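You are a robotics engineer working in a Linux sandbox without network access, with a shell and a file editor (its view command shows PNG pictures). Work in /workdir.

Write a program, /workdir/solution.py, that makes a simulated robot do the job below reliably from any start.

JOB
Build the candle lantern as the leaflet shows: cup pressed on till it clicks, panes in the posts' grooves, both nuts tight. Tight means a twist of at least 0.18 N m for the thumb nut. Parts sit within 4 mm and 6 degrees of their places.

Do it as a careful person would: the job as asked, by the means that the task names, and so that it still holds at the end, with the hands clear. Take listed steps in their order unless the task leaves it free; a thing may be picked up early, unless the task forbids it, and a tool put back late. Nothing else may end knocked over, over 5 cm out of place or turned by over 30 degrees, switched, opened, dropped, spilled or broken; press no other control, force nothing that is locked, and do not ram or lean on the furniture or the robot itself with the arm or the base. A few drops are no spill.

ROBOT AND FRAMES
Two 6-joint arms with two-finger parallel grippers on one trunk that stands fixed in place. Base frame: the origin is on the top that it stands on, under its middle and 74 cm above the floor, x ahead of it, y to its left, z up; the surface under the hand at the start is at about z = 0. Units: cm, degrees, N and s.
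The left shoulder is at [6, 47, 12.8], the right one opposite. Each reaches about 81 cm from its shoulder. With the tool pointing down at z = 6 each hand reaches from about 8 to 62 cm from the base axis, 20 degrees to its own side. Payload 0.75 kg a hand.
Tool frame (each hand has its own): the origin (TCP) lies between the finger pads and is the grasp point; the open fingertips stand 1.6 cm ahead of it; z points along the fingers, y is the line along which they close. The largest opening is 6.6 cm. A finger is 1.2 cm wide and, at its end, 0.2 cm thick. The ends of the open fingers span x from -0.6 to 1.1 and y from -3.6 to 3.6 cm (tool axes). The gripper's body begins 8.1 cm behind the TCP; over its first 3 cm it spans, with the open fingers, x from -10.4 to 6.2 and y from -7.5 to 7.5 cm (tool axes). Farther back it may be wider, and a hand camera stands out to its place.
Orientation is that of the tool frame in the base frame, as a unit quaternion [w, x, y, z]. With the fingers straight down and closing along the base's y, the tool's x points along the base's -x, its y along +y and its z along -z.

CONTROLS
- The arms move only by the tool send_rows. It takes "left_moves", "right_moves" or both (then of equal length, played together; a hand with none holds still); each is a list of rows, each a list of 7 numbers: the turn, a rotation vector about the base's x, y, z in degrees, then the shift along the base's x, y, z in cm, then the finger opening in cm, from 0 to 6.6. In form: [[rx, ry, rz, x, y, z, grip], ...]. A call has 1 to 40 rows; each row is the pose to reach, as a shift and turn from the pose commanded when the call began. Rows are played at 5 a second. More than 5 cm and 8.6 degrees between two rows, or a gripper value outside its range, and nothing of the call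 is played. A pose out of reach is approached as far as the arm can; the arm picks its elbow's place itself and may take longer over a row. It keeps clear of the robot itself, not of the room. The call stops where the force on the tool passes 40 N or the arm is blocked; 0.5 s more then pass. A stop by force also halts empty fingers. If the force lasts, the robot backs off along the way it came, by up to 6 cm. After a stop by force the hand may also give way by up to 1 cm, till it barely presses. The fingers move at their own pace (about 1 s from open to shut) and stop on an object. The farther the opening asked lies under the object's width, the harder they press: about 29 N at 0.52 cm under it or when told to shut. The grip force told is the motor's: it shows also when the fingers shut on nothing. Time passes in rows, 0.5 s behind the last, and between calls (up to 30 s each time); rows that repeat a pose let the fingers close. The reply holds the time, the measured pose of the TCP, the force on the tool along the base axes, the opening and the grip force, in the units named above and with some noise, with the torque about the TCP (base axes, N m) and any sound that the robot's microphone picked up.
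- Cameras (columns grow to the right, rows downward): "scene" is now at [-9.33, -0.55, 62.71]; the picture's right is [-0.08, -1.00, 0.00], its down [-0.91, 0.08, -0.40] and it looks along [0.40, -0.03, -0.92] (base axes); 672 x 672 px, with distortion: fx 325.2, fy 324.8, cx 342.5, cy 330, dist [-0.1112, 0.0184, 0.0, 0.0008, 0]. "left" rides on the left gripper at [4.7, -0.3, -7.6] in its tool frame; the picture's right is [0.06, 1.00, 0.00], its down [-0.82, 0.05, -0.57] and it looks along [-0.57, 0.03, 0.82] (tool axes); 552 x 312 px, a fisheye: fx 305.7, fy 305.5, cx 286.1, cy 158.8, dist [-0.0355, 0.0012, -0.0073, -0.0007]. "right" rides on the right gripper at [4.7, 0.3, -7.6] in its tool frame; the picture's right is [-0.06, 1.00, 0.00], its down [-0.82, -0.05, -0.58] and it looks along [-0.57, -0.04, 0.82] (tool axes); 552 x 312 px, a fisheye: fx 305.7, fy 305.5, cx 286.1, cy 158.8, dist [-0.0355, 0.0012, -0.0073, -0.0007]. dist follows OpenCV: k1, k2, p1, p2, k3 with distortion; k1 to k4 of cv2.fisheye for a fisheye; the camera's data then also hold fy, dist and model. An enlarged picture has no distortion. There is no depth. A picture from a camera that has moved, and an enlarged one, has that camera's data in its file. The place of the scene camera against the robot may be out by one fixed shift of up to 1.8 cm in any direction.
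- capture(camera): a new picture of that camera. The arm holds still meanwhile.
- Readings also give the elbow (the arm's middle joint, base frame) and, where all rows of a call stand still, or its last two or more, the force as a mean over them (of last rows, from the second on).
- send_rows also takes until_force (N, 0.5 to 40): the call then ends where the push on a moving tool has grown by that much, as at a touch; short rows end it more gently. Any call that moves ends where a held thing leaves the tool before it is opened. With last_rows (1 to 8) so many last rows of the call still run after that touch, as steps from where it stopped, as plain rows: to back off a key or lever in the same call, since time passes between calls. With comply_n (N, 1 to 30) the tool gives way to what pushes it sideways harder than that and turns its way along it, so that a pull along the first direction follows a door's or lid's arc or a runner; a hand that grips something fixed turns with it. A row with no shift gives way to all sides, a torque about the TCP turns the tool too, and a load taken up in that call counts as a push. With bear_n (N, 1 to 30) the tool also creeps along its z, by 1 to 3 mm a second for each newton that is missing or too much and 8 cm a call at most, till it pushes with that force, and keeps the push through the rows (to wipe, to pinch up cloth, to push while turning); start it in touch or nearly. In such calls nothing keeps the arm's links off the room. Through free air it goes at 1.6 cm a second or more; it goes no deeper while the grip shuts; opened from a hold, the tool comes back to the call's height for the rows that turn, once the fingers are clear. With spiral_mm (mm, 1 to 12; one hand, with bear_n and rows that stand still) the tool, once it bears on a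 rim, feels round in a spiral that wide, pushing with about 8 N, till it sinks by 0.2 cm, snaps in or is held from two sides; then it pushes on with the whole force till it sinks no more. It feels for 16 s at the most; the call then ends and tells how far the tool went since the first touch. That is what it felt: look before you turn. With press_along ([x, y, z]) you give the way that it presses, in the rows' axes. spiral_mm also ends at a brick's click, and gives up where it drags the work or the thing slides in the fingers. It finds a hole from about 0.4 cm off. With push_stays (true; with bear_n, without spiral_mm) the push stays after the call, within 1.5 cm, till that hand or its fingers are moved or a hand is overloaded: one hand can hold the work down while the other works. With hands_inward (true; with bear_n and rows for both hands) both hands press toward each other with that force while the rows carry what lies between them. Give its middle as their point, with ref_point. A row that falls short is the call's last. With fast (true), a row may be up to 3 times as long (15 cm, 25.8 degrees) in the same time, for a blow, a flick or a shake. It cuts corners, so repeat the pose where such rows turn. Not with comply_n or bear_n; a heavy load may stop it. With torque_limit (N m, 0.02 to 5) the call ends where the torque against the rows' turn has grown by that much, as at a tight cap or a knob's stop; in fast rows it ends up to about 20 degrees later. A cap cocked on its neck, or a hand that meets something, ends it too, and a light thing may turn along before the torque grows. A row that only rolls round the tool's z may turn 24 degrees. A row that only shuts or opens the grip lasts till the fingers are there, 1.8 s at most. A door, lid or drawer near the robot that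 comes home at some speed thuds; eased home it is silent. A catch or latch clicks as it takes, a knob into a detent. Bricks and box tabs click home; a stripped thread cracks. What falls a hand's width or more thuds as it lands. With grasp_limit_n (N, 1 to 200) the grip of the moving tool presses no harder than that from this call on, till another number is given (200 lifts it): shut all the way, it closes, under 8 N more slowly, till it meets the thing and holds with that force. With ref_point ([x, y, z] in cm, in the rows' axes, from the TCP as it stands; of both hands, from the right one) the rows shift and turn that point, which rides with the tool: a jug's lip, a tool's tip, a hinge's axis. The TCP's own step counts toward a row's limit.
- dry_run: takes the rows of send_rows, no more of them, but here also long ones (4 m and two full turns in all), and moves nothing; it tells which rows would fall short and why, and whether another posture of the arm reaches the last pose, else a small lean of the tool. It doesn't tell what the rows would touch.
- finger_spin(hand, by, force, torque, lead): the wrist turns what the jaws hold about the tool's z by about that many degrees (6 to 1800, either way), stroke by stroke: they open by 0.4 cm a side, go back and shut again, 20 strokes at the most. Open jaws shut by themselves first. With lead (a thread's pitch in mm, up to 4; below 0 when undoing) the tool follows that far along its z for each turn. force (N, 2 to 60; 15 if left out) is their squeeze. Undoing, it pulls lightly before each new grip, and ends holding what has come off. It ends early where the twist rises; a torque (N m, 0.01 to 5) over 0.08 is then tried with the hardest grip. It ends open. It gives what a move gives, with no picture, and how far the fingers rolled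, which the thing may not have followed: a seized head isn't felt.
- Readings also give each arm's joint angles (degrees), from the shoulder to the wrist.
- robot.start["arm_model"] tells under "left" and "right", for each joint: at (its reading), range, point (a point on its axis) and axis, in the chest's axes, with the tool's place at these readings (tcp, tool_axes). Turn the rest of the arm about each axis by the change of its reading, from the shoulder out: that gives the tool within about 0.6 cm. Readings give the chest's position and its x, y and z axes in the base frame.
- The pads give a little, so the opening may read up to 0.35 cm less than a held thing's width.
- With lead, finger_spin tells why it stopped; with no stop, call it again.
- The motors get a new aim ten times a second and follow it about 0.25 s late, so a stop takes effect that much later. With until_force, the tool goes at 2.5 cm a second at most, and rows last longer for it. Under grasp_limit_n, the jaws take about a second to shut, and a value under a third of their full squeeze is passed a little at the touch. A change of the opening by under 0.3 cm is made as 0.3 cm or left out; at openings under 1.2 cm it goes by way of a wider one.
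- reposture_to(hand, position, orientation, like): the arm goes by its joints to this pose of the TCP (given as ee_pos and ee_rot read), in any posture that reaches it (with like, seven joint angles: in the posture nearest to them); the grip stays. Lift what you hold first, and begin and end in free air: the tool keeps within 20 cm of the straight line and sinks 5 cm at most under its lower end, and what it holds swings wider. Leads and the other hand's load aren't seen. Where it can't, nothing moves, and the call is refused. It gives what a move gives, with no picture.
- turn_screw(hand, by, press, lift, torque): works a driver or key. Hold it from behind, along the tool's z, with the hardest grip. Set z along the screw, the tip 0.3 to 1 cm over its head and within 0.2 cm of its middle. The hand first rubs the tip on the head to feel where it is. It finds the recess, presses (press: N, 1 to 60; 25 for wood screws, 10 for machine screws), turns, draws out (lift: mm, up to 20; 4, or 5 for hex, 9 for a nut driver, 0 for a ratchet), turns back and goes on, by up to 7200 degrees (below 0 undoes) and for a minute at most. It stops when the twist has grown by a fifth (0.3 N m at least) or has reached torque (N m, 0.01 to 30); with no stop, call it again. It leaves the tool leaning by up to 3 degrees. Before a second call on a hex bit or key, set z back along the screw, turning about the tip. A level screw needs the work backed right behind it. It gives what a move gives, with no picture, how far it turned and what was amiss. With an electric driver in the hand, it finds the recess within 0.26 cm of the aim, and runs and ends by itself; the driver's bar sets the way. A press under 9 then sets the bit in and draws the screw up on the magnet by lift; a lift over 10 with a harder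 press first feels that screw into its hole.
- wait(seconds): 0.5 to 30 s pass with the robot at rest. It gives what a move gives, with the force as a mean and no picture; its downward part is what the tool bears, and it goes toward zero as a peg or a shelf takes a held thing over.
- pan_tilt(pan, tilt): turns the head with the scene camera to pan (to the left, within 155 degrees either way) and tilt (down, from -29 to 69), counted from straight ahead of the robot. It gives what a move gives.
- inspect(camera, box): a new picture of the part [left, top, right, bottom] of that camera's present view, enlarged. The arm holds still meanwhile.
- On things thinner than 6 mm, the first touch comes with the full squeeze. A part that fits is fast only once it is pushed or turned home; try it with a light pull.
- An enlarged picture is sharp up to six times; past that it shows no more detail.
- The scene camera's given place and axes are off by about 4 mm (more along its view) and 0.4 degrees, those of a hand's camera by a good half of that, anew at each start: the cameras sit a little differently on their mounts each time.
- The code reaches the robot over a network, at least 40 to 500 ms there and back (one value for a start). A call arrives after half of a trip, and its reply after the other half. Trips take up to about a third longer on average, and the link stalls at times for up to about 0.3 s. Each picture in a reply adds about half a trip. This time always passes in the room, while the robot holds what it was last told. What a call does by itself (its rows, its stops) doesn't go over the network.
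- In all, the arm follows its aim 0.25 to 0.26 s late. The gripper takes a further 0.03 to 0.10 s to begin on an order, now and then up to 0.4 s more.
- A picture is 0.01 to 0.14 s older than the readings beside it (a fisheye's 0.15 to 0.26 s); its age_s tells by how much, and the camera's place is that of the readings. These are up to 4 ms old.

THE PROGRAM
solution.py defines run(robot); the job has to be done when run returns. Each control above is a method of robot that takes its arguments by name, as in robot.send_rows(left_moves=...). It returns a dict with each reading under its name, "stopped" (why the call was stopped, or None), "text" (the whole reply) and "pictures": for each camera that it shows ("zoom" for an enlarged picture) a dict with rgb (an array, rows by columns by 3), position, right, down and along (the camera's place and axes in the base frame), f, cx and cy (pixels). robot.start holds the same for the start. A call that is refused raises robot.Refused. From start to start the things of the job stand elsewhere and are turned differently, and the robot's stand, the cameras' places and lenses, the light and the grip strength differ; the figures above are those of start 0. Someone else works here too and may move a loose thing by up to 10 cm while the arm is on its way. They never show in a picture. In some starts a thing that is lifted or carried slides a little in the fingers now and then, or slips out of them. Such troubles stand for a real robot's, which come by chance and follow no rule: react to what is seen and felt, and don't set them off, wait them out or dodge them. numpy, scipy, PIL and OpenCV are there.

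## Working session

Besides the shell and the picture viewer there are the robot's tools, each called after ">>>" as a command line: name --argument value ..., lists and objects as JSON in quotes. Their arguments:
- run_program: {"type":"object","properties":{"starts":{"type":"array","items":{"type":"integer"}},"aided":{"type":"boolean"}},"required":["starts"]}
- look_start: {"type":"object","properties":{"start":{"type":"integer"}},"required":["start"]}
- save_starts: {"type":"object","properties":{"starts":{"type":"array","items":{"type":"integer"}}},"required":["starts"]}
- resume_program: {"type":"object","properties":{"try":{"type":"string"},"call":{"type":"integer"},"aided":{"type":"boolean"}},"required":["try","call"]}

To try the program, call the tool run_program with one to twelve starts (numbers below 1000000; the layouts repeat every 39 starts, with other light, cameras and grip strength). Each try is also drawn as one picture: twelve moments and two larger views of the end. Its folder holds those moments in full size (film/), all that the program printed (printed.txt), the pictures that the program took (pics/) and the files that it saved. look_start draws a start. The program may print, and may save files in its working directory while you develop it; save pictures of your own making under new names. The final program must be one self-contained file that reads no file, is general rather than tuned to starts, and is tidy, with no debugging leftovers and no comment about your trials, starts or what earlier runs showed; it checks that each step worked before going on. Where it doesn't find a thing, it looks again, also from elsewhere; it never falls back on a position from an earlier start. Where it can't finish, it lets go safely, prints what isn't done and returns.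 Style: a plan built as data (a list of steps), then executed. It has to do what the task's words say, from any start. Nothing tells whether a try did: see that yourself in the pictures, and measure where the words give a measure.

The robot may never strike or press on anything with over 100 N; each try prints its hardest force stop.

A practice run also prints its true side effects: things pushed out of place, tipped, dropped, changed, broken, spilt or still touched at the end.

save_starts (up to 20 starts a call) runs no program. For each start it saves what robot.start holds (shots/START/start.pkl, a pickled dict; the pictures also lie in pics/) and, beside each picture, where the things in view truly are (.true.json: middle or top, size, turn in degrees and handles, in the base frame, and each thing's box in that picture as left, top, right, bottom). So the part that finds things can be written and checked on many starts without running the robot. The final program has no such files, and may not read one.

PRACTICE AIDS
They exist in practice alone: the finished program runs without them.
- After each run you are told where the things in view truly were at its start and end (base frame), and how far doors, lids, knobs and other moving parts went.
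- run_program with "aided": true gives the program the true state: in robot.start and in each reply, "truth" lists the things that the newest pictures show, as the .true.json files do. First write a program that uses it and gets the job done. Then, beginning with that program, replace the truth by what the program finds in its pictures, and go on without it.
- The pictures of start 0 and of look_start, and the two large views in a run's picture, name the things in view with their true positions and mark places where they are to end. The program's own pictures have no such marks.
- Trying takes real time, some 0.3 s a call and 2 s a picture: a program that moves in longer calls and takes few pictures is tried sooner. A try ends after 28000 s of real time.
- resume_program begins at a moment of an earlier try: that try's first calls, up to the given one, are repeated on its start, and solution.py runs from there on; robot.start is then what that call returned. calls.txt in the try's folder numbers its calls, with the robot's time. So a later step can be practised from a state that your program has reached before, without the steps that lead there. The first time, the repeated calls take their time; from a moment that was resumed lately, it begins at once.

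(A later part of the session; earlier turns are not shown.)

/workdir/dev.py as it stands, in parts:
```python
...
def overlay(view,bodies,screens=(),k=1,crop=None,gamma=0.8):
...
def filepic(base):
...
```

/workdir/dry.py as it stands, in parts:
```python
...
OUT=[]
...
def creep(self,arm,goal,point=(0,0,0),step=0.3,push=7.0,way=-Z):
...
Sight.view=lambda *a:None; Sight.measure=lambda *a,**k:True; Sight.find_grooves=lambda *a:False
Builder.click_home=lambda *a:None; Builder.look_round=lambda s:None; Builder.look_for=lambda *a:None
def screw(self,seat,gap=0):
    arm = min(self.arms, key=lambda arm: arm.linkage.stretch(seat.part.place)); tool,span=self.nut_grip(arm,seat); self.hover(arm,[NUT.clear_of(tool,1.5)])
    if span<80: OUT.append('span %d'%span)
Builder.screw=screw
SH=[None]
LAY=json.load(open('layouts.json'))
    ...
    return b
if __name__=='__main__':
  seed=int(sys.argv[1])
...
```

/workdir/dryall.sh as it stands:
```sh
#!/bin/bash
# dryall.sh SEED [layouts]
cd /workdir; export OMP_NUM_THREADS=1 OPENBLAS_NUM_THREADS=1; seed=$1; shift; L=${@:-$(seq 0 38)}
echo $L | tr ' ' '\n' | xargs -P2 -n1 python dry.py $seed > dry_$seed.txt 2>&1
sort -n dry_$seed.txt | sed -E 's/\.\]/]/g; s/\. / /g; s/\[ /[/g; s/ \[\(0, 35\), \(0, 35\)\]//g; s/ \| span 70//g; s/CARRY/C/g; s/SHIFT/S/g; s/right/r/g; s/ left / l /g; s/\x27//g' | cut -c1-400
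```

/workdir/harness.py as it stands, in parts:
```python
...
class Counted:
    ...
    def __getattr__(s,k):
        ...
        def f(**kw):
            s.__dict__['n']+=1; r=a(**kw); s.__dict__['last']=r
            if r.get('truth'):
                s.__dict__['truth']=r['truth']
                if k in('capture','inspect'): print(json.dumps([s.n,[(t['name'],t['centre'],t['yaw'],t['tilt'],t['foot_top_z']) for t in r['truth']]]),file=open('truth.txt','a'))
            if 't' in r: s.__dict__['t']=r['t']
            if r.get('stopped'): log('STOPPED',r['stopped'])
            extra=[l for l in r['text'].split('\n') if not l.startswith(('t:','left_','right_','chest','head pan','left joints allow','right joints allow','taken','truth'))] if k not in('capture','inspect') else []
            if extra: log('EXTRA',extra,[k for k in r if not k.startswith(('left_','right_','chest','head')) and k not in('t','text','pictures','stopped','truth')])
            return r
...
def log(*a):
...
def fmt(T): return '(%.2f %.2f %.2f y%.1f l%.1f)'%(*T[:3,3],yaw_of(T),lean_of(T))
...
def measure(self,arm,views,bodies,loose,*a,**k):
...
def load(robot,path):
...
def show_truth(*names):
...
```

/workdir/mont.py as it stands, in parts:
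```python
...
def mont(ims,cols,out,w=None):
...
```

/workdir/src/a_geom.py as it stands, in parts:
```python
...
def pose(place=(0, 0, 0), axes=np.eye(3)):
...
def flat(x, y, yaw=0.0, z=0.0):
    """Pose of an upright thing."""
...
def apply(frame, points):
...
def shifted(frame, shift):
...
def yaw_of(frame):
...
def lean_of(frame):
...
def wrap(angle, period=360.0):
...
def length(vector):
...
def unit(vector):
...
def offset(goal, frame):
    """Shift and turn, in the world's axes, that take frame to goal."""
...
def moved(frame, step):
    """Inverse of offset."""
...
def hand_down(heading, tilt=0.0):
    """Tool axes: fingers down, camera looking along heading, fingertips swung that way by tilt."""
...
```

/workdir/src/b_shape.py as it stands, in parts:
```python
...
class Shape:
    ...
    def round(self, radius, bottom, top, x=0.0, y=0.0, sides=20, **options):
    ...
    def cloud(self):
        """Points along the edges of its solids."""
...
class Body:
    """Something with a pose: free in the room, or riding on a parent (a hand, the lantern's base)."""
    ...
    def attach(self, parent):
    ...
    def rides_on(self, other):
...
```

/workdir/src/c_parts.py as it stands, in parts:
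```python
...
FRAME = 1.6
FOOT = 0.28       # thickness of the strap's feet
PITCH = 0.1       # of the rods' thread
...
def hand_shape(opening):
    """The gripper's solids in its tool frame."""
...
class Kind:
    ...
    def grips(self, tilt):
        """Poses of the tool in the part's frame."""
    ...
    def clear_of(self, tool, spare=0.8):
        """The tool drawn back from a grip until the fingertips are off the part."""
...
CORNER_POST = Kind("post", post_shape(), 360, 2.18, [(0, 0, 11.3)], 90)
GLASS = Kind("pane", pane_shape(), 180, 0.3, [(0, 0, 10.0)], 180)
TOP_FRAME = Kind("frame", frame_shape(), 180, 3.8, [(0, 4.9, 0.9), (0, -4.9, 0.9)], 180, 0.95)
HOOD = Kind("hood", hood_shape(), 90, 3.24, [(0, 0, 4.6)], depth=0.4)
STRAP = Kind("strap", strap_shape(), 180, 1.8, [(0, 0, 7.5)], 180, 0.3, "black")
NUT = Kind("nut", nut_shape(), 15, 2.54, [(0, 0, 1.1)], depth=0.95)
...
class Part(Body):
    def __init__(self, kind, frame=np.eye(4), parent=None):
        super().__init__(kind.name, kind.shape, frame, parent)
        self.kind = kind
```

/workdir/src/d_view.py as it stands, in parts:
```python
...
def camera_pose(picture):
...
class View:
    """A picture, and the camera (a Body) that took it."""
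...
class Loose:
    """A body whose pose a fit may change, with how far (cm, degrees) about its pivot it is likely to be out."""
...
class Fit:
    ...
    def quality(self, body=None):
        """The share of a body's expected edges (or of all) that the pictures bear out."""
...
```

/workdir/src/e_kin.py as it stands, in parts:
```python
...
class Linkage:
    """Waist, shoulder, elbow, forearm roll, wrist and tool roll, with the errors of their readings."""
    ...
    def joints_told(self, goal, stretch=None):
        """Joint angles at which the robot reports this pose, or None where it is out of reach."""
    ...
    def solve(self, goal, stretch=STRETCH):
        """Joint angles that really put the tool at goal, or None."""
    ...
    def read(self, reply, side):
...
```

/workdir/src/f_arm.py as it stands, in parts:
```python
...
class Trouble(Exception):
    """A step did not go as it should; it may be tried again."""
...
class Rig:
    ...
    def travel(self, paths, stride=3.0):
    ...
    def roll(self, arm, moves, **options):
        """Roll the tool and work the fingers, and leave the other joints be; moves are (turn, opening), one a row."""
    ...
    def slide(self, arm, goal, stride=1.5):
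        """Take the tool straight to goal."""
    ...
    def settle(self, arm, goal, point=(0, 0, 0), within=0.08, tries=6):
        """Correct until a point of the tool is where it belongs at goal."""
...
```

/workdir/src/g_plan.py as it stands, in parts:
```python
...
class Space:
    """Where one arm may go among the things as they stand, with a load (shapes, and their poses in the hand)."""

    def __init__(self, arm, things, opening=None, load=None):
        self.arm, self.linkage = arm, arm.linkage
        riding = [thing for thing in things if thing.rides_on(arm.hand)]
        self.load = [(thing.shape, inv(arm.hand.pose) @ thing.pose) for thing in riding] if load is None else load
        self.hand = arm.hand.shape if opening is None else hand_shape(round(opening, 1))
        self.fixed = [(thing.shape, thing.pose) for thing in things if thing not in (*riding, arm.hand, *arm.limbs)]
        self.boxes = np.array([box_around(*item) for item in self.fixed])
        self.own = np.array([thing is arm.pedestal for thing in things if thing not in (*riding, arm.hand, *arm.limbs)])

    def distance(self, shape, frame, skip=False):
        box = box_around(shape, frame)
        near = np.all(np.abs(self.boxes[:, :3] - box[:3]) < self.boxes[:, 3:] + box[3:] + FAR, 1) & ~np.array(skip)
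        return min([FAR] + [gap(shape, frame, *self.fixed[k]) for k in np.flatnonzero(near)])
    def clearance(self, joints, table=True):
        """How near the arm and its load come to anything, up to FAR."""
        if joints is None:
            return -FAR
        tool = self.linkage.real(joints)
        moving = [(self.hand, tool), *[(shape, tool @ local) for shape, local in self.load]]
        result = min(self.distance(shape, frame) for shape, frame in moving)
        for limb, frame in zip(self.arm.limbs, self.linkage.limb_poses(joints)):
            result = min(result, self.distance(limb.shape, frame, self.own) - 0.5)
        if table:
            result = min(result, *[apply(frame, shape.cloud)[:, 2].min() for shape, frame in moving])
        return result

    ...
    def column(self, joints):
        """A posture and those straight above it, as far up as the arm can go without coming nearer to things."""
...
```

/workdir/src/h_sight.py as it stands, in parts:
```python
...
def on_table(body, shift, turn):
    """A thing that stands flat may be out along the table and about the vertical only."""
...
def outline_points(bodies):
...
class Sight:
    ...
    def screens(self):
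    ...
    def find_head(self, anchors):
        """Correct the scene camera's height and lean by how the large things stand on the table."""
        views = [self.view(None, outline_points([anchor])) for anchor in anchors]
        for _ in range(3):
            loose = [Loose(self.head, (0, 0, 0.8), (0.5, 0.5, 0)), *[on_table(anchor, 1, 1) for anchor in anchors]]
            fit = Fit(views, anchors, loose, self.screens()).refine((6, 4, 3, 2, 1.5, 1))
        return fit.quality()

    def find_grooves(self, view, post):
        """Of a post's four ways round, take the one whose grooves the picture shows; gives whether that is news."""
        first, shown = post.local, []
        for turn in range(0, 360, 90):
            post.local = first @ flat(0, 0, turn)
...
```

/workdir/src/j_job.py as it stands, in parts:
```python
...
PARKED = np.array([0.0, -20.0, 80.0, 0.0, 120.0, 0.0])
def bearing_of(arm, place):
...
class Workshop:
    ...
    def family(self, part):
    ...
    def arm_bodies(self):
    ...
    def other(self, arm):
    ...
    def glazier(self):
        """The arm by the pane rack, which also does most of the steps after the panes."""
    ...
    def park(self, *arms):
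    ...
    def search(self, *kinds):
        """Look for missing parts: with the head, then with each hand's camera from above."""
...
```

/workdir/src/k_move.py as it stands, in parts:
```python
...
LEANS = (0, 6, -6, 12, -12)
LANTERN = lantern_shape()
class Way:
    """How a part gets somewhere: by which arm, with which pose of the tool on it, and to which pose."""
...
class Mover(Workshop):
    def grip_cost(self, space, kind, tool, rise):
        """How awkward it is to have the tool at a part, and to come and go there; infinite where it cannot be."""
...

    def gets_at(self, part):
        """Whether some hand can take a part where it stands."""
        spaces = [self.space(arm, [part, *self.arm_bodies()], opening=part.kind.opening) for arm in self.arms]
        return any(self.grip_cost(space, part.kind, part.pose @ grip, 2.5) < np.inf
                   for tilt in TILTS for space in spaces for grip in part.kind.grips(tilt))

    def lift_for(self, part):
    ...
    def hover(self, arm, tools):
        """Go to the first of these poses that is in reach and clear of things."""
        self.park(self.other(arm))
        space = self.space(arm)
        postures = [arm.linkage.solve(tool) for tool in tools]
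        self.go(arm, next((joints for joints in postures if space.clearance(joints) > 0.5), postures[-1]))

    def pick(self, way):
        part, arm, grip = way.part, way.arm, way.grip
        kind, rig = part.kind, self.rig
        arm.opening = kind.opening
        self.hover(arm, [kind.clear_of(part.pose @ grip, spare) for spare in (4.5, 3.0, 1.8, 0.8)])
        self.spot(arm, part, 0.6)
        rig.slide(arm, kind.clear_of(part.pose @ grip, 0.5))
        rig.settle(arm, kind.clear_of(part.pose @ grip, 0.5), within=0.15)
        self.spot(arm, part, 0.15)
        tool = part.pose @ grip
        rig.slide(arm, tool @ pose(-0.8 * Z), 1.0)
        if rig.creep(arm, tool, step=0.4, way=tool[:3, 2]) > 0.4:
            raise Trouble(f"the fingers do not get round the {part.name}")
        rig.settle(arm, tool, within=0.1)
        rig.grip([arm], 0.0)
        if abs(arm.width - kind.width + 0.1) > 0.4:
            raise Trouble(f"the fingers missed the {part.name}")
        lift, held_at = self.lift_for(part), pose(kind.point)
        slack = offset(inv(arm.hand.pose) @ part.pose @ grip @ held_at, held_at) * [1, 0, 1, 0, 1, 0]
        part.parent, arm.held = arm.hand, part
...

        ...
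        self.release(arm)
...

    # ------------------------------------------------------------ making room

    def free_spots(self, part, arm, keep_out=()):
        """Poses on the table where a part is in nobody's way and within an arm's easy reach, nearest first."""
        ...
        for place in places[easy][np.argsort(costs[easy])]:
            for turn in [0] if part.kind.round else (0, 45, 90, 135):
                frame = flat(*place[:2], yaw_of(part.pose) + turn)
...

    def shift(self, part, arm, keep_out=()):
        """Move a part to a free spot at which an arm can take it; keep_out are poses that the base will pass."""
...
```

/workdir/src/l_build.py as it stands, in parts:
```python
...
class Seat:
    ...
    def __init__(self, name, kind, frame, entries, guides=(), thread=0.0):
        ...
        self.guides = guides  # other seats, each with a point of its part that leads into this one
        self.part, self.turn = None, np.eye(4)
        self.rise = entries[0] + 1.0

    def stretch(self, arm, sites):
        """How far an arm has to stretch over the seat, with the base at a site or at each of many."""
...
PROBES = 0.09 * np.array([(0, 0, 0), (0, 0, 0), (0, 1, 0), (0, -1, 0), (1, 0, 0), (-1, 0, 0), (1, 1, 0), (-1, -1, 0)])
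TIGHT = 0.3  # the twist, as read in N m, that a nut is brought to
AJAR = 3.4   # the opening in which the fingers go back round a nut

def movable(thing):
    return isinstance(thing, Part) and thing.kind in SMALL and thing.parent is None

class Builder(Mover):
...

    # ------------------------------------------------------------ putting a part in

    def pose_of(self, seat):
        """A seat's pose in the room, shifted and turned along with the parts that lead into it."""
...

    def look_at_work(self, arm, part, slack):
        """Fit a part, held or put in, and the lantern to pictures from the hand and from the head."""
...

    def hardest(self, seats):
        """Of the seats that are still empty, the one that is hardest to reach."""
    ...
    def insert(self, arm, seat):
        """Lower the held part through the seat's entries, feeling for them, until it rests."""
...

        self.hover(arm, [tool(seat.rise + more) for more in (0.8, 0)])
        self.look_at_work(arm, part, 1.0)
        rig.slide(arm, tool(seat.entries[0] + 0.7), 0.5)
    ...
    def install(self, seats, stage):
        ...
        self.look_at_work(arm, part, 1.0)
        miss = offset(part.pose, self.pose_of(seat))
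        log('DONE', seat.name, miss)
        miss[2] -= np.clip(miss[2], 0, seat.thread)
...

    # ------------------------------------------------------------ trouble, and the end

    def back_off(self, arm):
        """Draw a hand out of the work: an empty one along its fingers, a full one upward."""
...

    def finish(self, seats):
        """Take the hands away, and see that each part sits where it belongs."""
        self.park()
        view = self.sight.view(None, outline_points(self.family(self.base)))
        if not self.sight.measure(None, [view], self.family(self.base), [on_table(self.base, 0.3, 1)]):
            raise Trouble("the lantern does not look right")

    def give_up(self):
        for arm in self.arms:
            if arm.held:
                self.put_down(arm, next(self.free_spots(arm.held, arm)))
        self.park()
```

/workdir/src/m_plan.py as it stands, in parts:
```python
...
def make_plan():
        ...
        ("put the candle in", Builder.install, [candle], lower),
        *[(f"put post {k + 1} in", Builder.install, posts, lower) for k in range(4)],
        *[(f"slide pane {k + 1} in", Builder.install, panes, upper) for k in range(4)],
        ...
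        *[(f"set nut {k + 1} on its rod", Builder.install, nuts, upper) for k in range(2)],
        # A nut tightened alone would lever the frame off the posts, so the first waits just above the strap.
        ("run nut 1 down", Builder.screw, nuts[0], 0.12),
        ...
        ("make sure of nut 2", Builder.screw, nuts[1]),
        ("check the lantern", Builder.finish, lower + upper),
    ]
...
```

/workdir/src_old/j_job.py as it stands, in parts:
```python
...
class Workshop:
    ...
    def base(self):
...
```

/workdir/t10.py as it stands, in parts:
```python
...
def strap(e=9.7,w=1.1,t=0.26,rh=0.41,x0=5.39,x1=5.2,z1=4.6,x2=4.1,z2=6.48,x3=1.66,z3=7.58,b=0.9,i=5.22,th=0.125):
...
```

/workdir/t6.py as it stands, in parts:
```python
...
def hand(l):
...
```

View /workdir/pics/m.png

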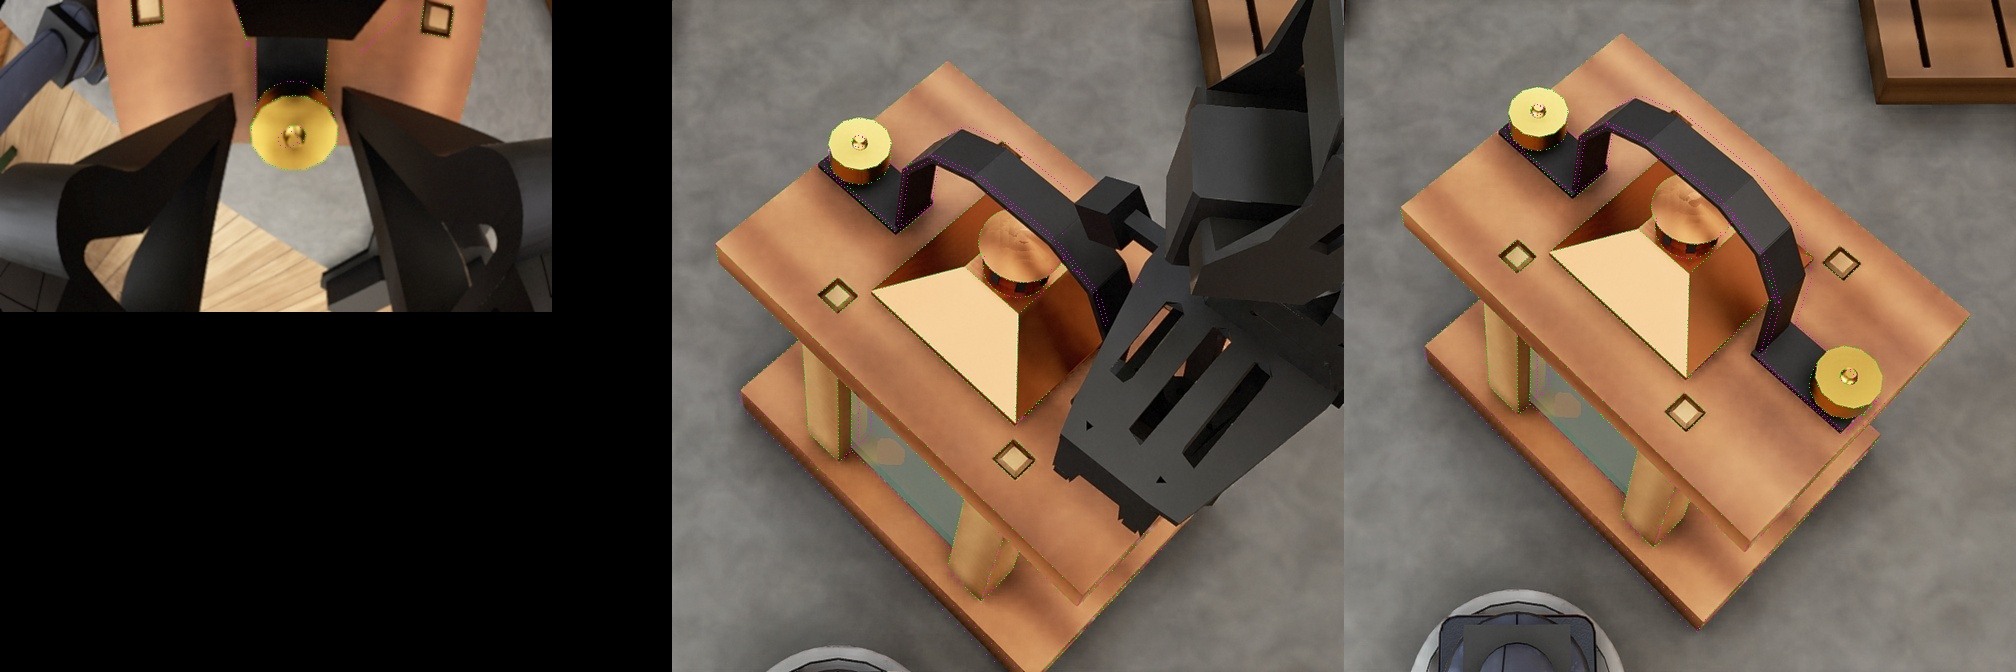

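```bash
cd /workdir && cp -r src src_bak1 && python - <<'E'
import re
def sub(f,a,b):
    s=open('src/'+f).read(); assert s.count(a)==1,(f,a,s.count(a)); open('src/'+f,'w').write(s.replace(a,b))
def between(f,a,b,new):
    s=open('src/'+f).read(); i=s.index(a); j=s.index(b,i) if b else len(s); open('src/'+f,'w').write(s[:i]+new+s[j:])

# ---- space with a load that may have slid
sub('g_plan.py','''    """Where one arm may go among the things as they stand, with a load (shapes, and their poses in the hand)."""

    def __init__(self, arm, things, opening=None, load=None):
        self.arm, self.linkage = arm, arm.linkage
        riding = [thing for thing in things if thing.rides_on(arm.hand)]
        self.load = [(thing.shape, inv(arm.hand.pose) @ thing.pose) for thing in riding] if load is None else load
''','''    """Where one arm may go among the things as they stand, with a load that may slide down by sag."""

    def __init__(self, arm, things, opening=None, sag=0.0):
        self.arm, self.linkage = arm, arm.linkage
        riding = [thing for thing in things if thing.rides_on(arm.hand)]
        self.load = [(thing.shape, thing.local @ pose(-drop * Z)) for thing in riding for drop in {0.0, sag}]
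''')
sub('c_parts.py','''        self.kind = kind
''','''        self.kind = kind
        self.grip, self.home = None, None  # how it was last taken, and from where (parent and pose on it)
''')
sub('k_move.py','''    def gets_at(self, part):
        """Whether some hand can take a part where it stands."""
        spaces = [self.space(arm, [part, *self.arm_bodies()], opening=part.kind.opening) for arm in self.arms]
''','''    def gets_at(self, part, also=()):
        """Whether some hand can take a part where it stands, also among further things."""
        spaces = [self.space(arm, [part, *self.arm_bodies()], also, opening=part.kind.opening) for arm in self.arms]
''')
between('k_move.py','''        if abs(arm.width - kind.width + 0.1) > 0.4:''','''    # ------------------------------------------------------------ making room''','''        if not kind.width * 0.7 - 0.12 < arm.width < kind.width + 0.3:
            raise Trouble(f"the fingers missed the {part.name}")
        lift, held_at = self.lift_for(part), pose(kind.point)
        slack = offset(inv(arm.hand.pose) @ part.pose @ grip @ held_at, held_at) * [1, 0, 1, 0, 1, 0]
        part.grip, part.home = grip, (part.parent, part.local)
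        part.parent, arm.held = arm.hand, part
        part.local = moved(held_at, slack) @ inv(held_at) @ inv(grip)
        rig.slide(arm, shifted(arm.hand.pose, lift * Z), 0.8)

    def in_hand(self, arm, slack=1.0):
        """The held part, as loose as the fingers leave it."""
        part = arm.held
        pivot = apply(inv(part.local), part.kind.point)
        return Loose(part, np.array([0.15, 0.04, 0.15]) * slack, np.array([0.4, 1.5, 0.4]) * slack, pivot,
                     arm.hand.pose[:3, :3])

    def sunk(self, part):
        """How far a held part has slid down from where it was gripped."""
        return (apply(inv(part.local), part.kind.point) - apply(part.grip, part.kind.point))[2]

    def look_in_hand(self, arm):
        """Find how the held part lies in the fingers, where it may have slid down or swung."""
        part, ranked = arm.held, []
        points, first, pivot = outline_points([part]), part.local, pose(part.kind.point)
        views = [self.sight.view(arm), self.sight.view(None, np.r_[points, points - part.kind.overlap * Z])]
        for swing in (0, 9, -9, 18, -18):
            for drop in np.arange(0, part.kind.overlap, 0.9) - self.sunk(part) if swing == 0 else drops:
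                part.local = moved(pivot, np.r_[0, 0, 0, swing * Y]) @ inv(pivot) @ first @ pose(-drop * Z)
                fit = Fit(views, [part], [self.in_hand(arm, 2.5)], self.sight.screens()).search(600, 2)
                ranked.append((fit.quality(), drop, part.local))
            quality, drop, part.local = max(ranked, key=lambda item: item[0])
            drops = (drop, drop + 1.2, drop - 1.2)
            if quality > 0.66:
                break
        log('INHAND', part.name, 'sunk %.2f' % self.sunk(part), offset(part.local, first), [(round(q, 2), round(d, 1)) for q, d, _ in ranked[:6]], round(quality, 2))
        if quality < 0.4:
            part.local = first
            raise Trouble(f"the {part.name} is not to be seen in the fingers")

    def bring(self, arm, goal):
        """Take the held part near a goal, with room under it in case it slides, and look how it lies."""
        part, sag = arm.held, arm.held.kind.overlap - self.sunk(arm.held) - 0.8
        self.park(self.other(arm))
        inward = unit((arm.linkage.shoulder - goal[:3, 3]) * [1, 1, 0])
        for room in (max(sag, 0.0), 0.0):
            space = self.space(arm, sag=room)
            postures = (arm.linkage.solve(shifted(goal, aside * inward + rise * Z) @ inv(part.local))
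                        for aside in range(0, 21, 4) for rise in (room + 1.0, room / 2, 0.0))
            try:
                route = space.route(next(joints for joints in postures if space.clearance(joints) > 1.2))
            except (Trouble, StopIteration):
                continue
            self.rig.travel({arm: route}, 3.5)
            break
        self.look_in_hand(arm)

    def lower(self, arm, goal):
        """Bring the held part down at goal till it rests there."""
        part = arm.held

        def tool(height):
            return shifted(goal, height * Z) @ inv(part.local)

        self.bring(arm, shifted(goal, 3.5 * Z))
        self.hover(arm, [tool(3.5)])
        self.rig.creep(arm, tool(0.8), part.local[:3, 3], 1.0)
        self.rig.creep(arm, tool(-1.0), part.local[:3, 3], 0.25)

    def release(self, arm, parent=None):
        part = arm.held
        part.attach(parent)
        arm.held = None
        self.rig.grip([arm], part.kind.opening)
        self.rig.slide(arm, part.kind.clear_of(arm.hand.pose), 1.0)

    def put_down(self, arm, goal):
        part = arm.held
        self.lower(arm, goal)
        self.release(arm)
        part.pose = flat(*part.place[:2], yaw_of(part.pose))
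        self.spot(arm, part, 0.4)

    def grip_anew(self, arm):
        """Stand the held part on the table, and slide the eased fingers back to where they had gripped it."""
        part, rig, space = arm.held, self.rig, self.space(arm, [arm.held])
        stand = -part.shape.cloud[:, 2].min() * Z
        spots = (shifted(spot, stand) for spot in self.free_spots(part, arm))
        spot = next((spot for spot in spots if all(self.grip_cost(space, part.kind, spot @ grip, 3.5) < 3
                                                   for grip in (part.grip, inv(part.local)))), None)
        if spot is None:
            raise Trouble(f"there is no room to grip the {part.name} anew")
        self.lower(arm, spot)
        tool = part.pose @ part.grip
        rig.grip([arm], 0.0, grasp_limit_n=1.5)
        try:
            rig.creep(arm, tool, step=0.4)
        finally:
            rig.grip([arm], 0.0, grasp_limit_n=200)
        part.local = inv(part.grip)
        rig.slide(arm, shifted(arm.hand.pose, 2.5 * Z), 0.8)

''')
sub('k_move.py','''            for drop in np.arange(0, part.kind.overlap, 0.9) - self.sunk(part) if swing == 0 else drops:
''','''            for drop in drops:
''')
sub('k_move.py','''        for swing in (0, 9, -9, 18, -18):
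''','''        drops = np.arange(0, part.kind.overlap, 0.9) - self.sunk(part)
        for swing in (0, 9, -9, 18, -18):
''')
sub('k_move.py','''            for turn in [0] if part.kind.round else (0, 45, 90, 135):''','''            for turn in [0] if part.kind.round else (0, 45, 90, 135):''')

# ---- building
sub('l_build.py','''        self.part, self.turn = None, np.eye(4)
''','''        self.part, self.turn = None, np.eye(4)
        self.swing = None     # of a nut: the hand's heading on the base, and the roll that it has room for
''')
between('l_build.py','TIGHT = 0.3','def movable','''TIGHT = 0.2   # the twist, in N m, that a nut has to resist
SHORT = 0.09  # how far over the strap a nut waits for the other
AJAR = 3.4    # the opening in which the fingers go back round a nut


''')
sub('l_build.py','''    # ------------------------------------------------------------ putting a part in
''','''    def make_room(self):
        """Move the loose parts that the lantern, as it grows, would keep the hands from."""
        lantern = Body("lantern", LANTERN, self.base.pose)
        for part in self.parts():
            if movable(part) and not self.gets_at(part, [lantern]) and self.gets_at(part):
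                self.shift(part, self.glazier())

    # ------------------------------------------------------------ putting a part in
''')
between('l_build.py','    def look_at_work','    def hardest','''    def shaky(self, parts):
        """Parts of the lantern, as loose as they sit in it."""
        play = {CORNER_POST: (0.03, 1.5), TOP_FRAME: (0.04, 0.2), HOOD: (0.05, 0.5), STRAP: (0.06, 0.4), NUT: (0.03, 0)}
        return [Loose(part, (shift, shift, 0.02), (0.1, 0.1, turn))
                for part in parts if part.kind in play for shift, turn in [play[part.kind]]]

    def look_at_work(self, arm, part, slack):
        """Fit a part, held or put in, and the lantern to pictures from the hand and from the head."""
        others = [other for other in self.family(self.base) if other is not part]
        deck = [other for other in others if other.kind is TOP_FRAME] or [self.base]
        views = [self.sight.view(arm), self.sight.view(None, outline_points([part, *deck]))]
        loose = [self.in_hand(arm, slack) if part is arm.held else Loose(part, 0.15 * slack, 1.5 * slack),
                 on_table(self.base, 0.15 * slack, 0.5 * slack), *self.shaky(others)]
        if not self.sight.measure(arm, views, [part, *others], loose, least=0.4):
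            raise Trouble(f"the {part.name} or the lantern is not where it should be")

''')
sub('l_build.py','''        self.hover(arm, [tool(seat.rise + more) for more in (0.8, 0)])
''','''        for _ in range(3):
            self.bring(arm, self.pose_of(seat) @ pose(seat.rise * Z))
            space = self.space(arm, self.family(self.base), opening=arm.width)
            if (self.sunk(part) < 0.55 * part.kind.overlap
                    and all(space.clearance(arm.linkage.solve(tool(height))) > 0 for height in (0.0, seat.rise))):
                break
            self.grip_anew(arm)
        self.hover(arm, [tool(seat.rise + more) for more in (0.8, 0)])
''')
sub('l_build.py','''            space = self.space(arm, self.family(self.base), opening=arm.width)
            if (self.sunk(part) < 0.55 * part.kind.overlap
                    and all(space.clearance(arm.linkage.solve(tool(height))) > 0 for height in (0.0, seat.rise))):
''','''            reached = all(arm.linkage.solve(tool(height), Linkage.STRETCH + 0.4) is not None for height in (0, seat.rise))
            if reached and self.sunk(part) < 0.55 * part.kind.overlap:
''')
sub('j_job.py','''        if joints is None:
            raise Trouble(f"the {arm.side} hand does not reach")
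''','''        if joints is None:
            raise Trouble(f"the {arm.side} hand does not reach")
''')
sub('k_move.py','''        postures = [arm.linkage.solve(tool) for tool in tools]
''','''        postures = [arm.linkage.solve(tool, Linkage.STRETCH + 0.4) for tool in tools]
''')
between('l_build.py','''        miss = offset(part.pose, self.pose_of(seat))
        log('DONE''','''    # ------------------------------------------------------------ trouble, and the end''','''        log('DONE', seat.name, offset(part.pose, self.pose_of(seat)))
        self.check_seat(seat, part, seat.thread)
        seat.part = part
        self.seated.append(part)

    def check_seat(self, seat, part, above=0.0):
        miss = offset(part.pose, self.pose_of(seat))
        miss[2] -= np.clip(miss[2], 0, above)
        if length(miss[:3]) > 0.35 or length(miss[3:5] if part.kind.round else miss[3:]) > 5:
            raise Trouble(f"the {part.name} does not sit right")

    # ------------------------------------------------------------ screwing

    def roll_room(self, arm, seat):
        """The heading, on the base, in the middle of the widest roll that the hand has at a nut; and that roll."""
        place = apply(self.base.pose @ seat.frame, 2.2 * Z)
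        space, bearing = self.space(arm, [seat.part, *self.arm_bodies()], opening=AJAR), bearing_of(arm, place)
        joints = arm.linkage.solve(pose(place, hand_down(bearing)))
        if joints is not None:
            rolls = np.arange(-160, 161, 5)
            room = np.array([space.clearance(joints + roll * np.eye(6)[5]) for roll in rolls])
            for span in (80, 70, 60, 50, 40):
                least = np.lib.stride_tricks.sliding_window_view(room, span // 5 + 1).min(1)
                if least.max() > 0.2:
                    return bearing - rolls[least.argmax()] - span / 2 - yaw_of(self.base.pose), span
        raise Trouble(f"the {arm.side} hand has no room to turn the {seat.name}")

    def nut_grip(self, seat, roll=0.0):
        return pose(seat.part.place + 2.0 * Z, hand_down(yaw_of(self.base.pose) + seat.swing[0] - roll))

    def reach_nut(self, seat):
        """Bring the open fingers round a nut; gives the arm and its roll."""
        arm = min(self.arms, key=lambda arm: seat.stretch(arm, self.base.pose))
        seat.swing = seat.swing or self.roll_room(arm, seat)
        arm.opening = AJAR
        if length(arm.hand.place - self.nut_grip(seat)[:3, 3]) > 0.5:
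            self.back_off(arm)
            self.hover(arm, [NUT.clear_of(self.nut_grip(seat), 1.5)])
            self.look_at_work(arm, seat.part, 1.0)
            self.rig.slide(arm, self.nut_grip(seat))
        return arm, seat.swing[1]

    def wind_up(self, arm, seat):
        """Centre the open fingers on a nut, at the start of their roll."""
        tool = self.nut_grip(seat, -seat.swing[1] / 2)
        self.rig.slide(arm, tool, 4.0)
        self.rig.settle(arm, tool)

    def gap_under(self, seat):
        deck = self.parts(TOP_FRAME)[0]
        return apply(inv(deck.pose), seat.part.place)[2] - FRAME - FOOT

    def run_down(self, seat):
        """Run a nut down in quick strokes till it is just short of the strap."""
        arm, span = self.reach_nut(seat)
        stroke = [(0, 0.0), *[(span / 4, 0.0)] * 4, (0, 0.0), (0, AJAR), *[(-span / 4, AJAR)] * 4]
        advance = PITCH * span / 360
        for _ in range(12):
            strokes = min(6, round((self.gap_under(seat) - SHORT) / advance))
            log('screw', seat.name, round(self.gap_under(seat), 2), span)
            if strokes < 2:
                return
            self.wind_up(arm, seat)
            for count in ((strokes + 1) // 2, strokes // 2):
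                if self.rig.roll(arm, stroke * count + [(0, AJAR)] * 2)["stopped"]:
                    raise Trouble(f"the {seat.name} does not turn freely")
            seat.part.local = shifted(seat.part.local, -strokes * advance * Z)
            self.look_at_work(arm, seat.part, 0.7)
        raise Trouble(f"the {seat.name} does not run down")

    def twist(self, arm, span, limit):
        """A slow stroke; gives how far the fingers had rolled if the nut's twist reached limit, else None."""
        start = arm.joints[5]
        reply = self.rig.roll(arm, [(0, 0.0), *[(span / 10, 0.0)] * 10, (0, 0.0)], torque_limit=limit)
        rolled, felt = arm.joints[5] - start, arm.moment[2]
        log('   twist', limit, round(rolled), 'felt', felt, 'w', arm.width, reply["stopped"])
        self.rig.roll(arm, [(0, AJAR), *[(-rolled / 4, AJAR)] * 4, (0, AJAR), (0, AJAR)])
        return rolled if reply["stopped"] or felt > limit + 0.06 else None

    def tighten(self, seats):
        """Tighten the nuts by turns, as each eases the other, till one is found to be tight already."""
        for visit, seat in enumerate(seats * 4):
            arm, span = self.reach_nut(seat)
            for stroke in range(10):
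                if stroke % 4 == 0:
                    if stroke:
                        self.look_at_work(arm, seat.part, 0.7)
                    self.wind_up(arm, seat)
                rolled = self.twist(arm, span, TIGHT)
                seat.part.local = shifted(seat.part.local, -np.clip(self.gap_under(seat), 0, PITCH * span / 360) * Z)
                if rolled is not None:
                    break
            if visit and stroke == 0 and rolled < 30:
                return
            self.twist(arm, span, 1.5 * TIGHT)
            self.look_at_work(arm, seat.part, 0.7)
            log('screw', seat.name, round(self.gap_under(seat), 2), span)
        raise Trouble("the nuts do not stay tight")

''')
between('l_build.py','''    def finish(self, seats):''',None,'''    def finish(self, seats):
        """Take the hands away, and see that each part sits where it belongs."""
        for arm in self.arms:
            self.back_off(arm)
        self.park()
        parts = self.family(self.base)
        view = self.sight.view(None, outline_points(parts))
        fit = Fit([view], parts, [on_table(self.base, 0.3, 1), *self.shaky(parts)], self.sight.screens()).search()
        log('FINISH', [(part.name, round(fit.quality(part), 2), round(fit.seen[part])) for part in parts])
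        if fit.quality() < self.sight.GOOD:
            raise Trouble("the lantern does not look right")
        for seat in seats:
            self.check_seat(seat, seat.part)

    def give_up(self):
        """Put what is held back where it was taken from, and take the hands away."""
        for arm in self.arms:
            if arm.held:
                parent, local = arm.held.home
                self.lower(arm, local if parent is None else parent.pose @ local)
                self.release(arm, parent)
        self.park()
''')
sub('m_plan.py','''        *[(f"put post {k + 1} in"''','''        ("make room round the base", Builder.make_room),
        *[(f"put post {k + 1} in"''')
between('m_plan.py','''        # A nut tightened alone''','''        ("check the lantern"''','''        # A nut tightened alone would lever the frame off the posts, so both are run down first.
        *[(f"run nut {k + 1} down", Builder.run_down, nuts[k]) for k in range(2)],
        ("tighten the nuts", Builder.tighten, nuts[::-1]),
''')
E
cat > t29.py <<'E'
from harness import *
import harness,dev
b,plan,_=load(None,'034_start39/state_283.pkl')
arm=b.right; D='runs/034_start39/pics/'
T={json.loads(l)[0]:json.loads(l)[1] for l in open('runs/034_start39/truth.txt')}
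b.base.pose=flat(16,-6,45+180*(abs(wrap(yaw_of(b.base.pose)-120-45))>90)); b.left.stand(PARKED)
part=b.parts(GLASS)[0]
for n in map(int,sys.argv[1:]):
    ph,ps=filepic(D+'%d_right'%n),filepic(D+'%d_zoom'%(n+1))
    arm.width=0.3; arm.hand.shape=hand_shape(0.3)
    arm.stand(arm.linkage.joints_told(camera_pose(ph)@inv(arm.mount)))
    tilt=lean_of(arm.hand.pose); 
    g=min((g for t in LEANS for g in GLASS.grips(t)),key=lambda g:lean_of(arm.hand.pose@inv(g))) if n<345 else g
    part.parent=arm.hand; part.local=inv(g); part.grip=g; arm.held=part
    V=[View(ph,arm.camera),View(ps,b.sight.head)]; it=iter(V)
    b.sight.view=lambda *a:next(it)
    t=time.process_time(); b.look_in_hand(arm); print(n,time.process_time()-t,apply(part.pose,6.45*Z),lean_of(part.pose),[x[1:4] for x in T[n+1] if x[0]=='glass pane' and x[1][2]>12])
    mont([overlay(v,[part],b.sight.screens()) for v in V],2,'pics/ih%d.png'%n)
E
python t29.py 339 399 414 485
```

```text
Traceback (most recent call last):
  File "/workdir/t29.py", line 9, in <module>
    ph,ps=filepic(D+'%d_right'%n),filepic(D+'%d_zoom'%(n+1))
          ~~~~~~~^^^^^^^^^^^^^^^^
  File "/workdir/dev.py", line 21, in filepic
    p=json.load(open(base+'.json')); p['rgb']=cv2.imread(base+'.png')[...,::-1].copy(); return p
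                ~~~~^^^^^^^^^^^^^^
FileNotFoundError: [Errno 2] No such file or directory: 'runs/034_start39/pics/339_right.json'
```

```bash
cd /workdir && ls runs/034_start39/pics | grep png | awk -F_ '$1>330 && $1<420' | tr '\n' ' '; sed -n 336,342p runs/034_start39/calls.txt
```

```text
332_right.png 334_right.png 341_right.png 342_zoom.png 350_right.png 353_left.png 355_right.png 356_left.png 360_right.png 375_zoom.png 379_right.png 381_right.png 388_right.png 389_zoom.png 391_right.png 392_zoom.png 397_right.png 398_zoom.png 404_right.png 405_zoom.png 412_right.png 413_zoom.png 418_right.png 419_zoom.png 336 699.0 s send_rows
337 701.7 s send_rows
338 708.1 s send_rows
339 708.5 s capture
340 709.1 s inspect
341 713.1 s send_rows
342 713.5 s capture
```

```bash
cd /workdir && cat >> dev.py <<'E'
def pic_of(run,n):
    calls=[int(l.split()[0]) for l in open('/workdir/runs/%s/calls.txt'%run) if l.split()[-1] in('capture','inspect')]
    files=sorted((f for f in glob.glob('/workdir/runs/%s/pics/*.json'%run) if '.true' not in f),key=lambda f:int(f.split('/')[-1].split('_')[0]))
    return files[len(files)-len(calls)+calls.index(n)][:-5]
E
sed -i "s#filepic(D+'%d_right'%n),filepic(D+'%d_zoom'%(n+1))#filepic(pic_of('034_start39',n)),filepic(pic_of('034_start39',n+1))#" t29.py; python -c "
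from dev import *
print([pic_of('034_start39',n)[-12:] for n in (327,330,339,340,399,400,414,415)])"; python t29.py 339 399 414
```

```text
['ics/375_zoom', 'cs/379_right', 'cs/388_right', 'ics/389_zoom', 'cs/450_right', 'ics/451_zoom', 'cs/465_right', 'ics/466_zoom']
[0 0s] INHAND pane sunk 3.10 [ 0.69 -0.02  3.09  0.01  2.59  0.13] [(np.float64(0.44), np.float64(0.0)), (np.float64(0.64), np.float64(0.9)), (np.float64(0.77), np.float64(1.8)), (np.float64(0.81), np.float64(2.7)), (np.float64(0.82), np.float64(3.6))] 0.82
339 0.77866192 [19.96 -2.9  21.74] 2.5376783185797898 [[[19.9, -3.1, 21.7], 135.0, 2]]
[0 0s] INHAND pane sunk 3.05 [ 2.44  0.03  2.82 -0.21 10.96  0.15] [(np.float64(0.4), np.float64(0.0)), (np.float64(0.59), np.float64(0.9)), (np.float64(0.85), np.float64(1.8)), (np.float64(0.85), np.float64(2.7)), (np.float64(0.85), np.float64(3.6))] 0.85
399 0.7681501020000001 [19.74 -2.95 22.92] 5.058429397645512 [[[19.6, -3.1, 22.8], 133.0, 5]]
[0 0s] INHAND pane sunk 2.94 [ 5.92 -0.05  1.51  0.13 28.91 -0.09] [(np.float64(0.34), np.float64(0.0)), (np.float64(0.36), np.float64(0.9)), (np.float64(0.33), np.float64(1.8)), (np.float64(0.38), np.float64(2.7)), (np.float64(0.37), np.float64(3.6)), (np.float64(0.34), np.float64(2.7))] 0.83
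414 1.4092165729999997 [19.93 -3.56 21.8 ] 18.626959988094054 [[[19.8, -3.8, 21.7], 135.0, 19]]
```

```bash
cd /workdir && sed -i 's/self.hover(arm, \[tool(3.5)\])/self.hover(arm, [tool(3.5), tool(2.5)])/' src/k_move.py && python - <<'E'
s=open('harness.py').read()
s=s.replace("""            if r.get('stopped'): log(""","""            if 'left_grip_width' in r: print(s.n,r['t'],k,len(kw.get('left_moves') or kw.get('right_moves') or []),*[x for a in('left','right') if a+'_moves' in kw for x in(a[0],r[a+'_ee_pos'],r[a+'_grip_width'],r[a+'_grip_force'],r[a+'_ft_force'],r[a+'_moment'],kw[a+'_moves'][-1][-1])],int(time.time()),file=open('raw.txt','a'))
            if r.get('stopped'): log(""")
open('harness.py','w').write(s)
E
cat > upgrade.py <<'E'
for k,v in dict(stopped_over=False).items():
    if not hasattr(b,k): setattr(b,k,v)
E
cat > solution.py <<'E'
import sys; sys.path.insert(0,'/workdir')
def run(robot):
    import harness as H, numpy as np
    from harness import log,Z,GLASS,CORNER_POST,Way,shifted,pose,show_truth,fmt,offset
    b,plan,_=H.load(robot,'034_start44/state_42.pkl'); rig=b.rig
    for kind,arm in ((GLASS,b.right),(CORNER_POST,b.left)):
        part=min(b.parts(kind),key=lambda p:arm.linkage.stretch(p.place))
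        sp=b.space(arm,[part,*b.arm_bodies()],opening=kind.opening)
        g=min(kind.grips(0),key=lambda g:b.grip_cost(sp,kind,part.pose@g,3.5))
        b.pick(Way(0,part,arm,shifted(g,2.6*Z),None)); part.grip=g
        try:
            b.grip_anew(arm); b.look_in_hand(arm); log('after',fmt(part.pose)); show_truth(kind.name)
        except H.Trouble as e: log('TROUBLE',e)
        b.give_up(); b.sight.view(); show_truth(kind.name)
    arm=b.left; tool=part.pose@g; arm.opening=3.4
    b.hover(arm,[kind.clear_of(tool,2)]); b.spot(arm,part,0.3); tool=part.pose@g; rig.slide(arm,tool); rig.settle(arm,tool)
    for lim,sg in((0.03,1),(0.03,-1),(0.06,1)):
        j0,a0=arm.joints,arm.aim
        r=rig.roll(arm,[(0,0.0)]+[(sg*4,0.0)]*5+[(0,0.0)],torque_limit=lim); log(r['text']); log('j',arm.joints-j0,'aim was',a0-j0)
        j1=arm.joints; d=(j1-j0)[5]
        r=rig.roll(arm,[(0,0.0)]*3); log('rest',arm.joints-j1,arm.moment)
        r=rig.roll(arm,[(-d/2,0.0)]*2+[(0,3.4)]*3); log('back',arm.joints-j0,arm.moment)
    for dz in(0.5,-0.5,0.5,-0.5,0.5):
        p=arm.hand.place; rig.slide(arm,shifted(arm.hand.pose,dz*Z)); log(dz,arm.hand.place-p)
    rig.slide(arm,kind.clear_of(arm.hand.pose)); b.sight.view(); show_truth(kind.name)
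E
```

```text
(no output)
```

>>> resume_program --try "034_start44" --call 42 --aided true

```text
start 44: the program crashed; ended at 82 s after 0 calls; force stops 0; side effects: none; picture: runs/035_start44/film.png
truly, at the start (base frame, cm): lantern base middle [31.1, -0.7, 9.5], turned -163.0 degrees; beeswax candle middle [14.0, -1.1, 3.5], turned 154.0 degrees; corner post middle [42.5, 30.4, 8.5], turned -90.0 degrees; glass pane middle [40.5, -24.4, 7.0], turned 0.0 degrees; corner post middle [42.5, 24.8, 8.5], turned 0.0 degrees; glass pane middle [40.5, -29.4, 7.0], turned 0.0 degrees; corner post middle [42.5, 19.2, 8.5], turned -90.0 degrees; glass pane middle [40.5, -34.6, 7.0], turned 0.0 degrees; corner post middle [42.5, 13.6, 8.5], turned 180.0 degrees; glass pane middle [40.5, -39.4, 7.0], turned 0.0 degrees; top frame middle [13.7, 26.9, 0.8], turned -157.0 degrees; copper hood middle [24.9, -26.6, 2.8], turned 123.0 degrees; strap handle middle [29.8, -45.3, 3.8], turned -92.0 degrees; candle cup middle [12.7, -19.2, 1.7], turned 74.0 degrees; thumb nut middle [24.4, -13.4, 0.8], turned 17.0 degrees; thumb nut middle [43.1, -49.9, 0.8], turned 27.0 degrees
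truly, at the end (base frame, cm): lantern base middle [31.1, -0.7, 9.5], turned -163.0 degrees; beeswax candle middle [14.0, -1.1, 3.5], turned 154.0 degrees; corner post middle [42.5, 30.4, 8.5], turned -90.0 degrees; glass pane middle [40.5, -24.4, 7.0], turned 0.0 degrees; corner post middle [42.5, 24.8, 8.5], turned 0.0 degrees; glass pane middle [40.5, -29.4, 7.0], turned 0.0 degrees; corner post middle [42.5, 19.2, 8.5], turned -90.0 degrees; glass pane middle [40.5, -34.6, 7.0], turned 0.0 degrees; corner post middle [42.5, 13.6, 8.5], turned 180.0 degrees; glass pane middle [40.5, -39.4, 7.0], turned 0.0 degrees; top frame middle [13.7, 26.9, 0.8], turned -157.0 degrees; copper hood middle [24.9, -26.6, 2.8], turned 123.0 degrees; strap handle middle [29.8, -45.3, 3.8], turned -92.0 degrees; candle cup middle [12.7, -19.2, 1.7], turned 74.0 degrees; thumb nut middle [24.4, -13.4, 0.8], turned 17.0 degrees; thumb nut middle [43.1, -49.9, 0.8], turned 27.0 degrees
Traceback (most recent call last):
  File "solution.py", line 10, in run
    b.pick(Way(0,part,arm,shifted(g,2.6*Z),None)); part.grip=g
    ~~~~~~^^^^^^^^^^^^^^^^^^^^^^^^^^^^^^^^^^^^^^^
  File "/workdir/src/k_move.py", line 97, in pick
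    self.hover(arm, [kind.clear_of(part.pose @ grip, spare) for spare in (4.5, 3.0, 1.8, 0.8)])
    ~~~~~~~~~~^^^^^^^^^^^^^^^^^^^^^^^^^^^^^^^^^^^^^^^^^^^^^^^^^^^^^^^^^^^^^^^^^^^^^^^^^^^^^^^^^
  File "/workdir/src/k_move.py", line 91, in hover
    self.go(arm, next((joints for joints in postures if space.clearance(joints) > 0.5), postures[-1]))
    ~~~~~~~^^^^^^^^^^^^^^^^^^^^^^^^^^^^^^^^^^^^^^^^^^^^^^^^^^^^^^^^^^^^^^^^^^^^^^^^^^^^^^^^^^^^^^^^^^^
  File "/workdir/src/j_job.py", line 56, in go
    self.rig.travel({arm: self.space(arm).route(joints)}, stride)
                          ~~~~~~~~~~~~~~~~~~~~~^^^^^^^^
  File "/workdir/src/g_plan.py", line 92, in route
    raise Trouble(f"the {self.arm.side} arm has no free way")
dev.Trouble: the right arm has no free way
```

```bash
cd /workdir && cat > t30.py <<'E'
from harness import *
b,plan,_=load(None,'034_start44/state_42.pkl')
arm=b.right; kind=GLASS
part=min(b.parts(kind),key=lambda p:arm.linkage.stretch(p.place))
sp=b.space(arm,[part,*b.arm_bodies()],opening=kind.opening)
g=min(kind.grips(0),key=lambda g:b.grip_cost(sp,kind,part.pose@g,3.5))
b.left.stand(PARKED)
sp=b.space(arm); j=arm.linkage.solve(kind.clear_of(part.pose@shifted(g,2.6*Z),4.5))
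print(arm.joints,j,sp.clearance(arm.joints),sp.clearance(j),[sp.clearance(x) for x in sp.column(j)],[sp.clearance(x) for x in sp.column(arm.joints)])
print([(t.name,t.place) for t in b.things if not isinstance(t,Part)])
print(sp.route(j))
E
python t30.py; cat runs/035_start44/log.txt
```

```text
[ 42.48  -7.25  98.73  -3.94  80.09 106.  ] [12.06 -1.4  93.02  0.58 87.58  8.94] -25.62251725203212 -21.985112985056237 [np.float64(-21.985112985056237), np.float64(-20.485094669449218), np.float64(-18.98509553871258), np.float64(-16.985096748335852), np.float64(-14.485098361595316), np.float64(-11.98510013047332), np.float64(-8.985102586591811)] [np.float64(-25.62251725203212), np.float64(-24.12250675282041), np.float64(-22.622506636921493), np.float64(-20.622506475168752), np.float64(-18.12250627696754), np.float64(-15.622506098218171), np.float64(-12.62250591526966)]
[('left hand', array([27.27, 47.45, 38.15])), ('left limb', array([ 6. , 47. , 12.8])), ('left limb', array([ 1.34, 47.  , 43.03])), ('right hand', array([ 33.32, -24.27,  22.86])), ('right limb', array([  6. , -47. ,  12.8])), ('right limb', array([  7.57, -45.56,  43.32])), ('left pedestal', array([ 6., 47.,  0.])), ('right pedestal', array([  6., -47.,   0.])), ('mast', array([0., 0., 0.])), ('leaflet', array([ 56.4 , -10.69,   0.  ]))]Traceback (most recent call last):
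  File "/workdir/t30.py", line 11, in <module>
    print(sp.route(j))
          ~~~~~~~~^^^
  File "/workdir/src/g_plan.py", line 92, in route
    raise Trouble(f"the {self.arm.side} arm has no free way")
dev.Trouble: the right arm has no free way
```

```bash
cd /workdir && python - <<'E'
s=open('src/g_plan.py').read()
s=s.replace("""        riding = [thing for thing in things if thing.rides_on(arm.hand)]
""","""        riding = [thing for thing in things if thing is arm.held]
""")
open('src/g_plan.py','w').write(s)
s=open('dry.py').read()
s=s.replace("Builder.click_home=","Builder.look_in_hand=lambda *a:None; Builder.finish=lambda *a:None; Builder.click_home=")
i=s.index("def screw("); j=s.index("SH=[None]")
s=s[:i]+'''def screw(self,seat):
    arm,span=self.reach_nut(seat); self.wind_up(arm,seat)
    if span<80: OUT.append('span %d'%span)
Builder.run_down=screw; Builder.tighten=lambda s,seats:[s.reach_nut(x) for x in seats*2]
'''+s[j:]
s=s.replace("if __name__","""_anew=Builder.grip_anew
def anew(s,a): OUT.append('ANEW'); _anew(s,a)
Builder.grip_anew=anew
if __name__""")
open('dry.py','w').write(s)
E
python t30.py | tail -1 | cut -c1-200; ./dryall.sh 1 4 5
```

```text
[array([12.06, -1.4 , 93.02,  0.58, 87.58,  8.94])]
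4 ok 23s llllllrrrrlrrlr max (3.8, pane) | S strap r 3.1 [37 -3] [28 -28] | C 1.1 [16 -6] 45.0 -45 3.5 []
5 ok 24s rrllllrrrrlrrrr max (3.4, pane) | C 0.3 [26.5 7 ] 15.0 -2 1.5 [] | C 2.0 [16 -6] 45.0 30 1.5 [nut] | S nut r 1.2 [24 -13] [30 -18]
```

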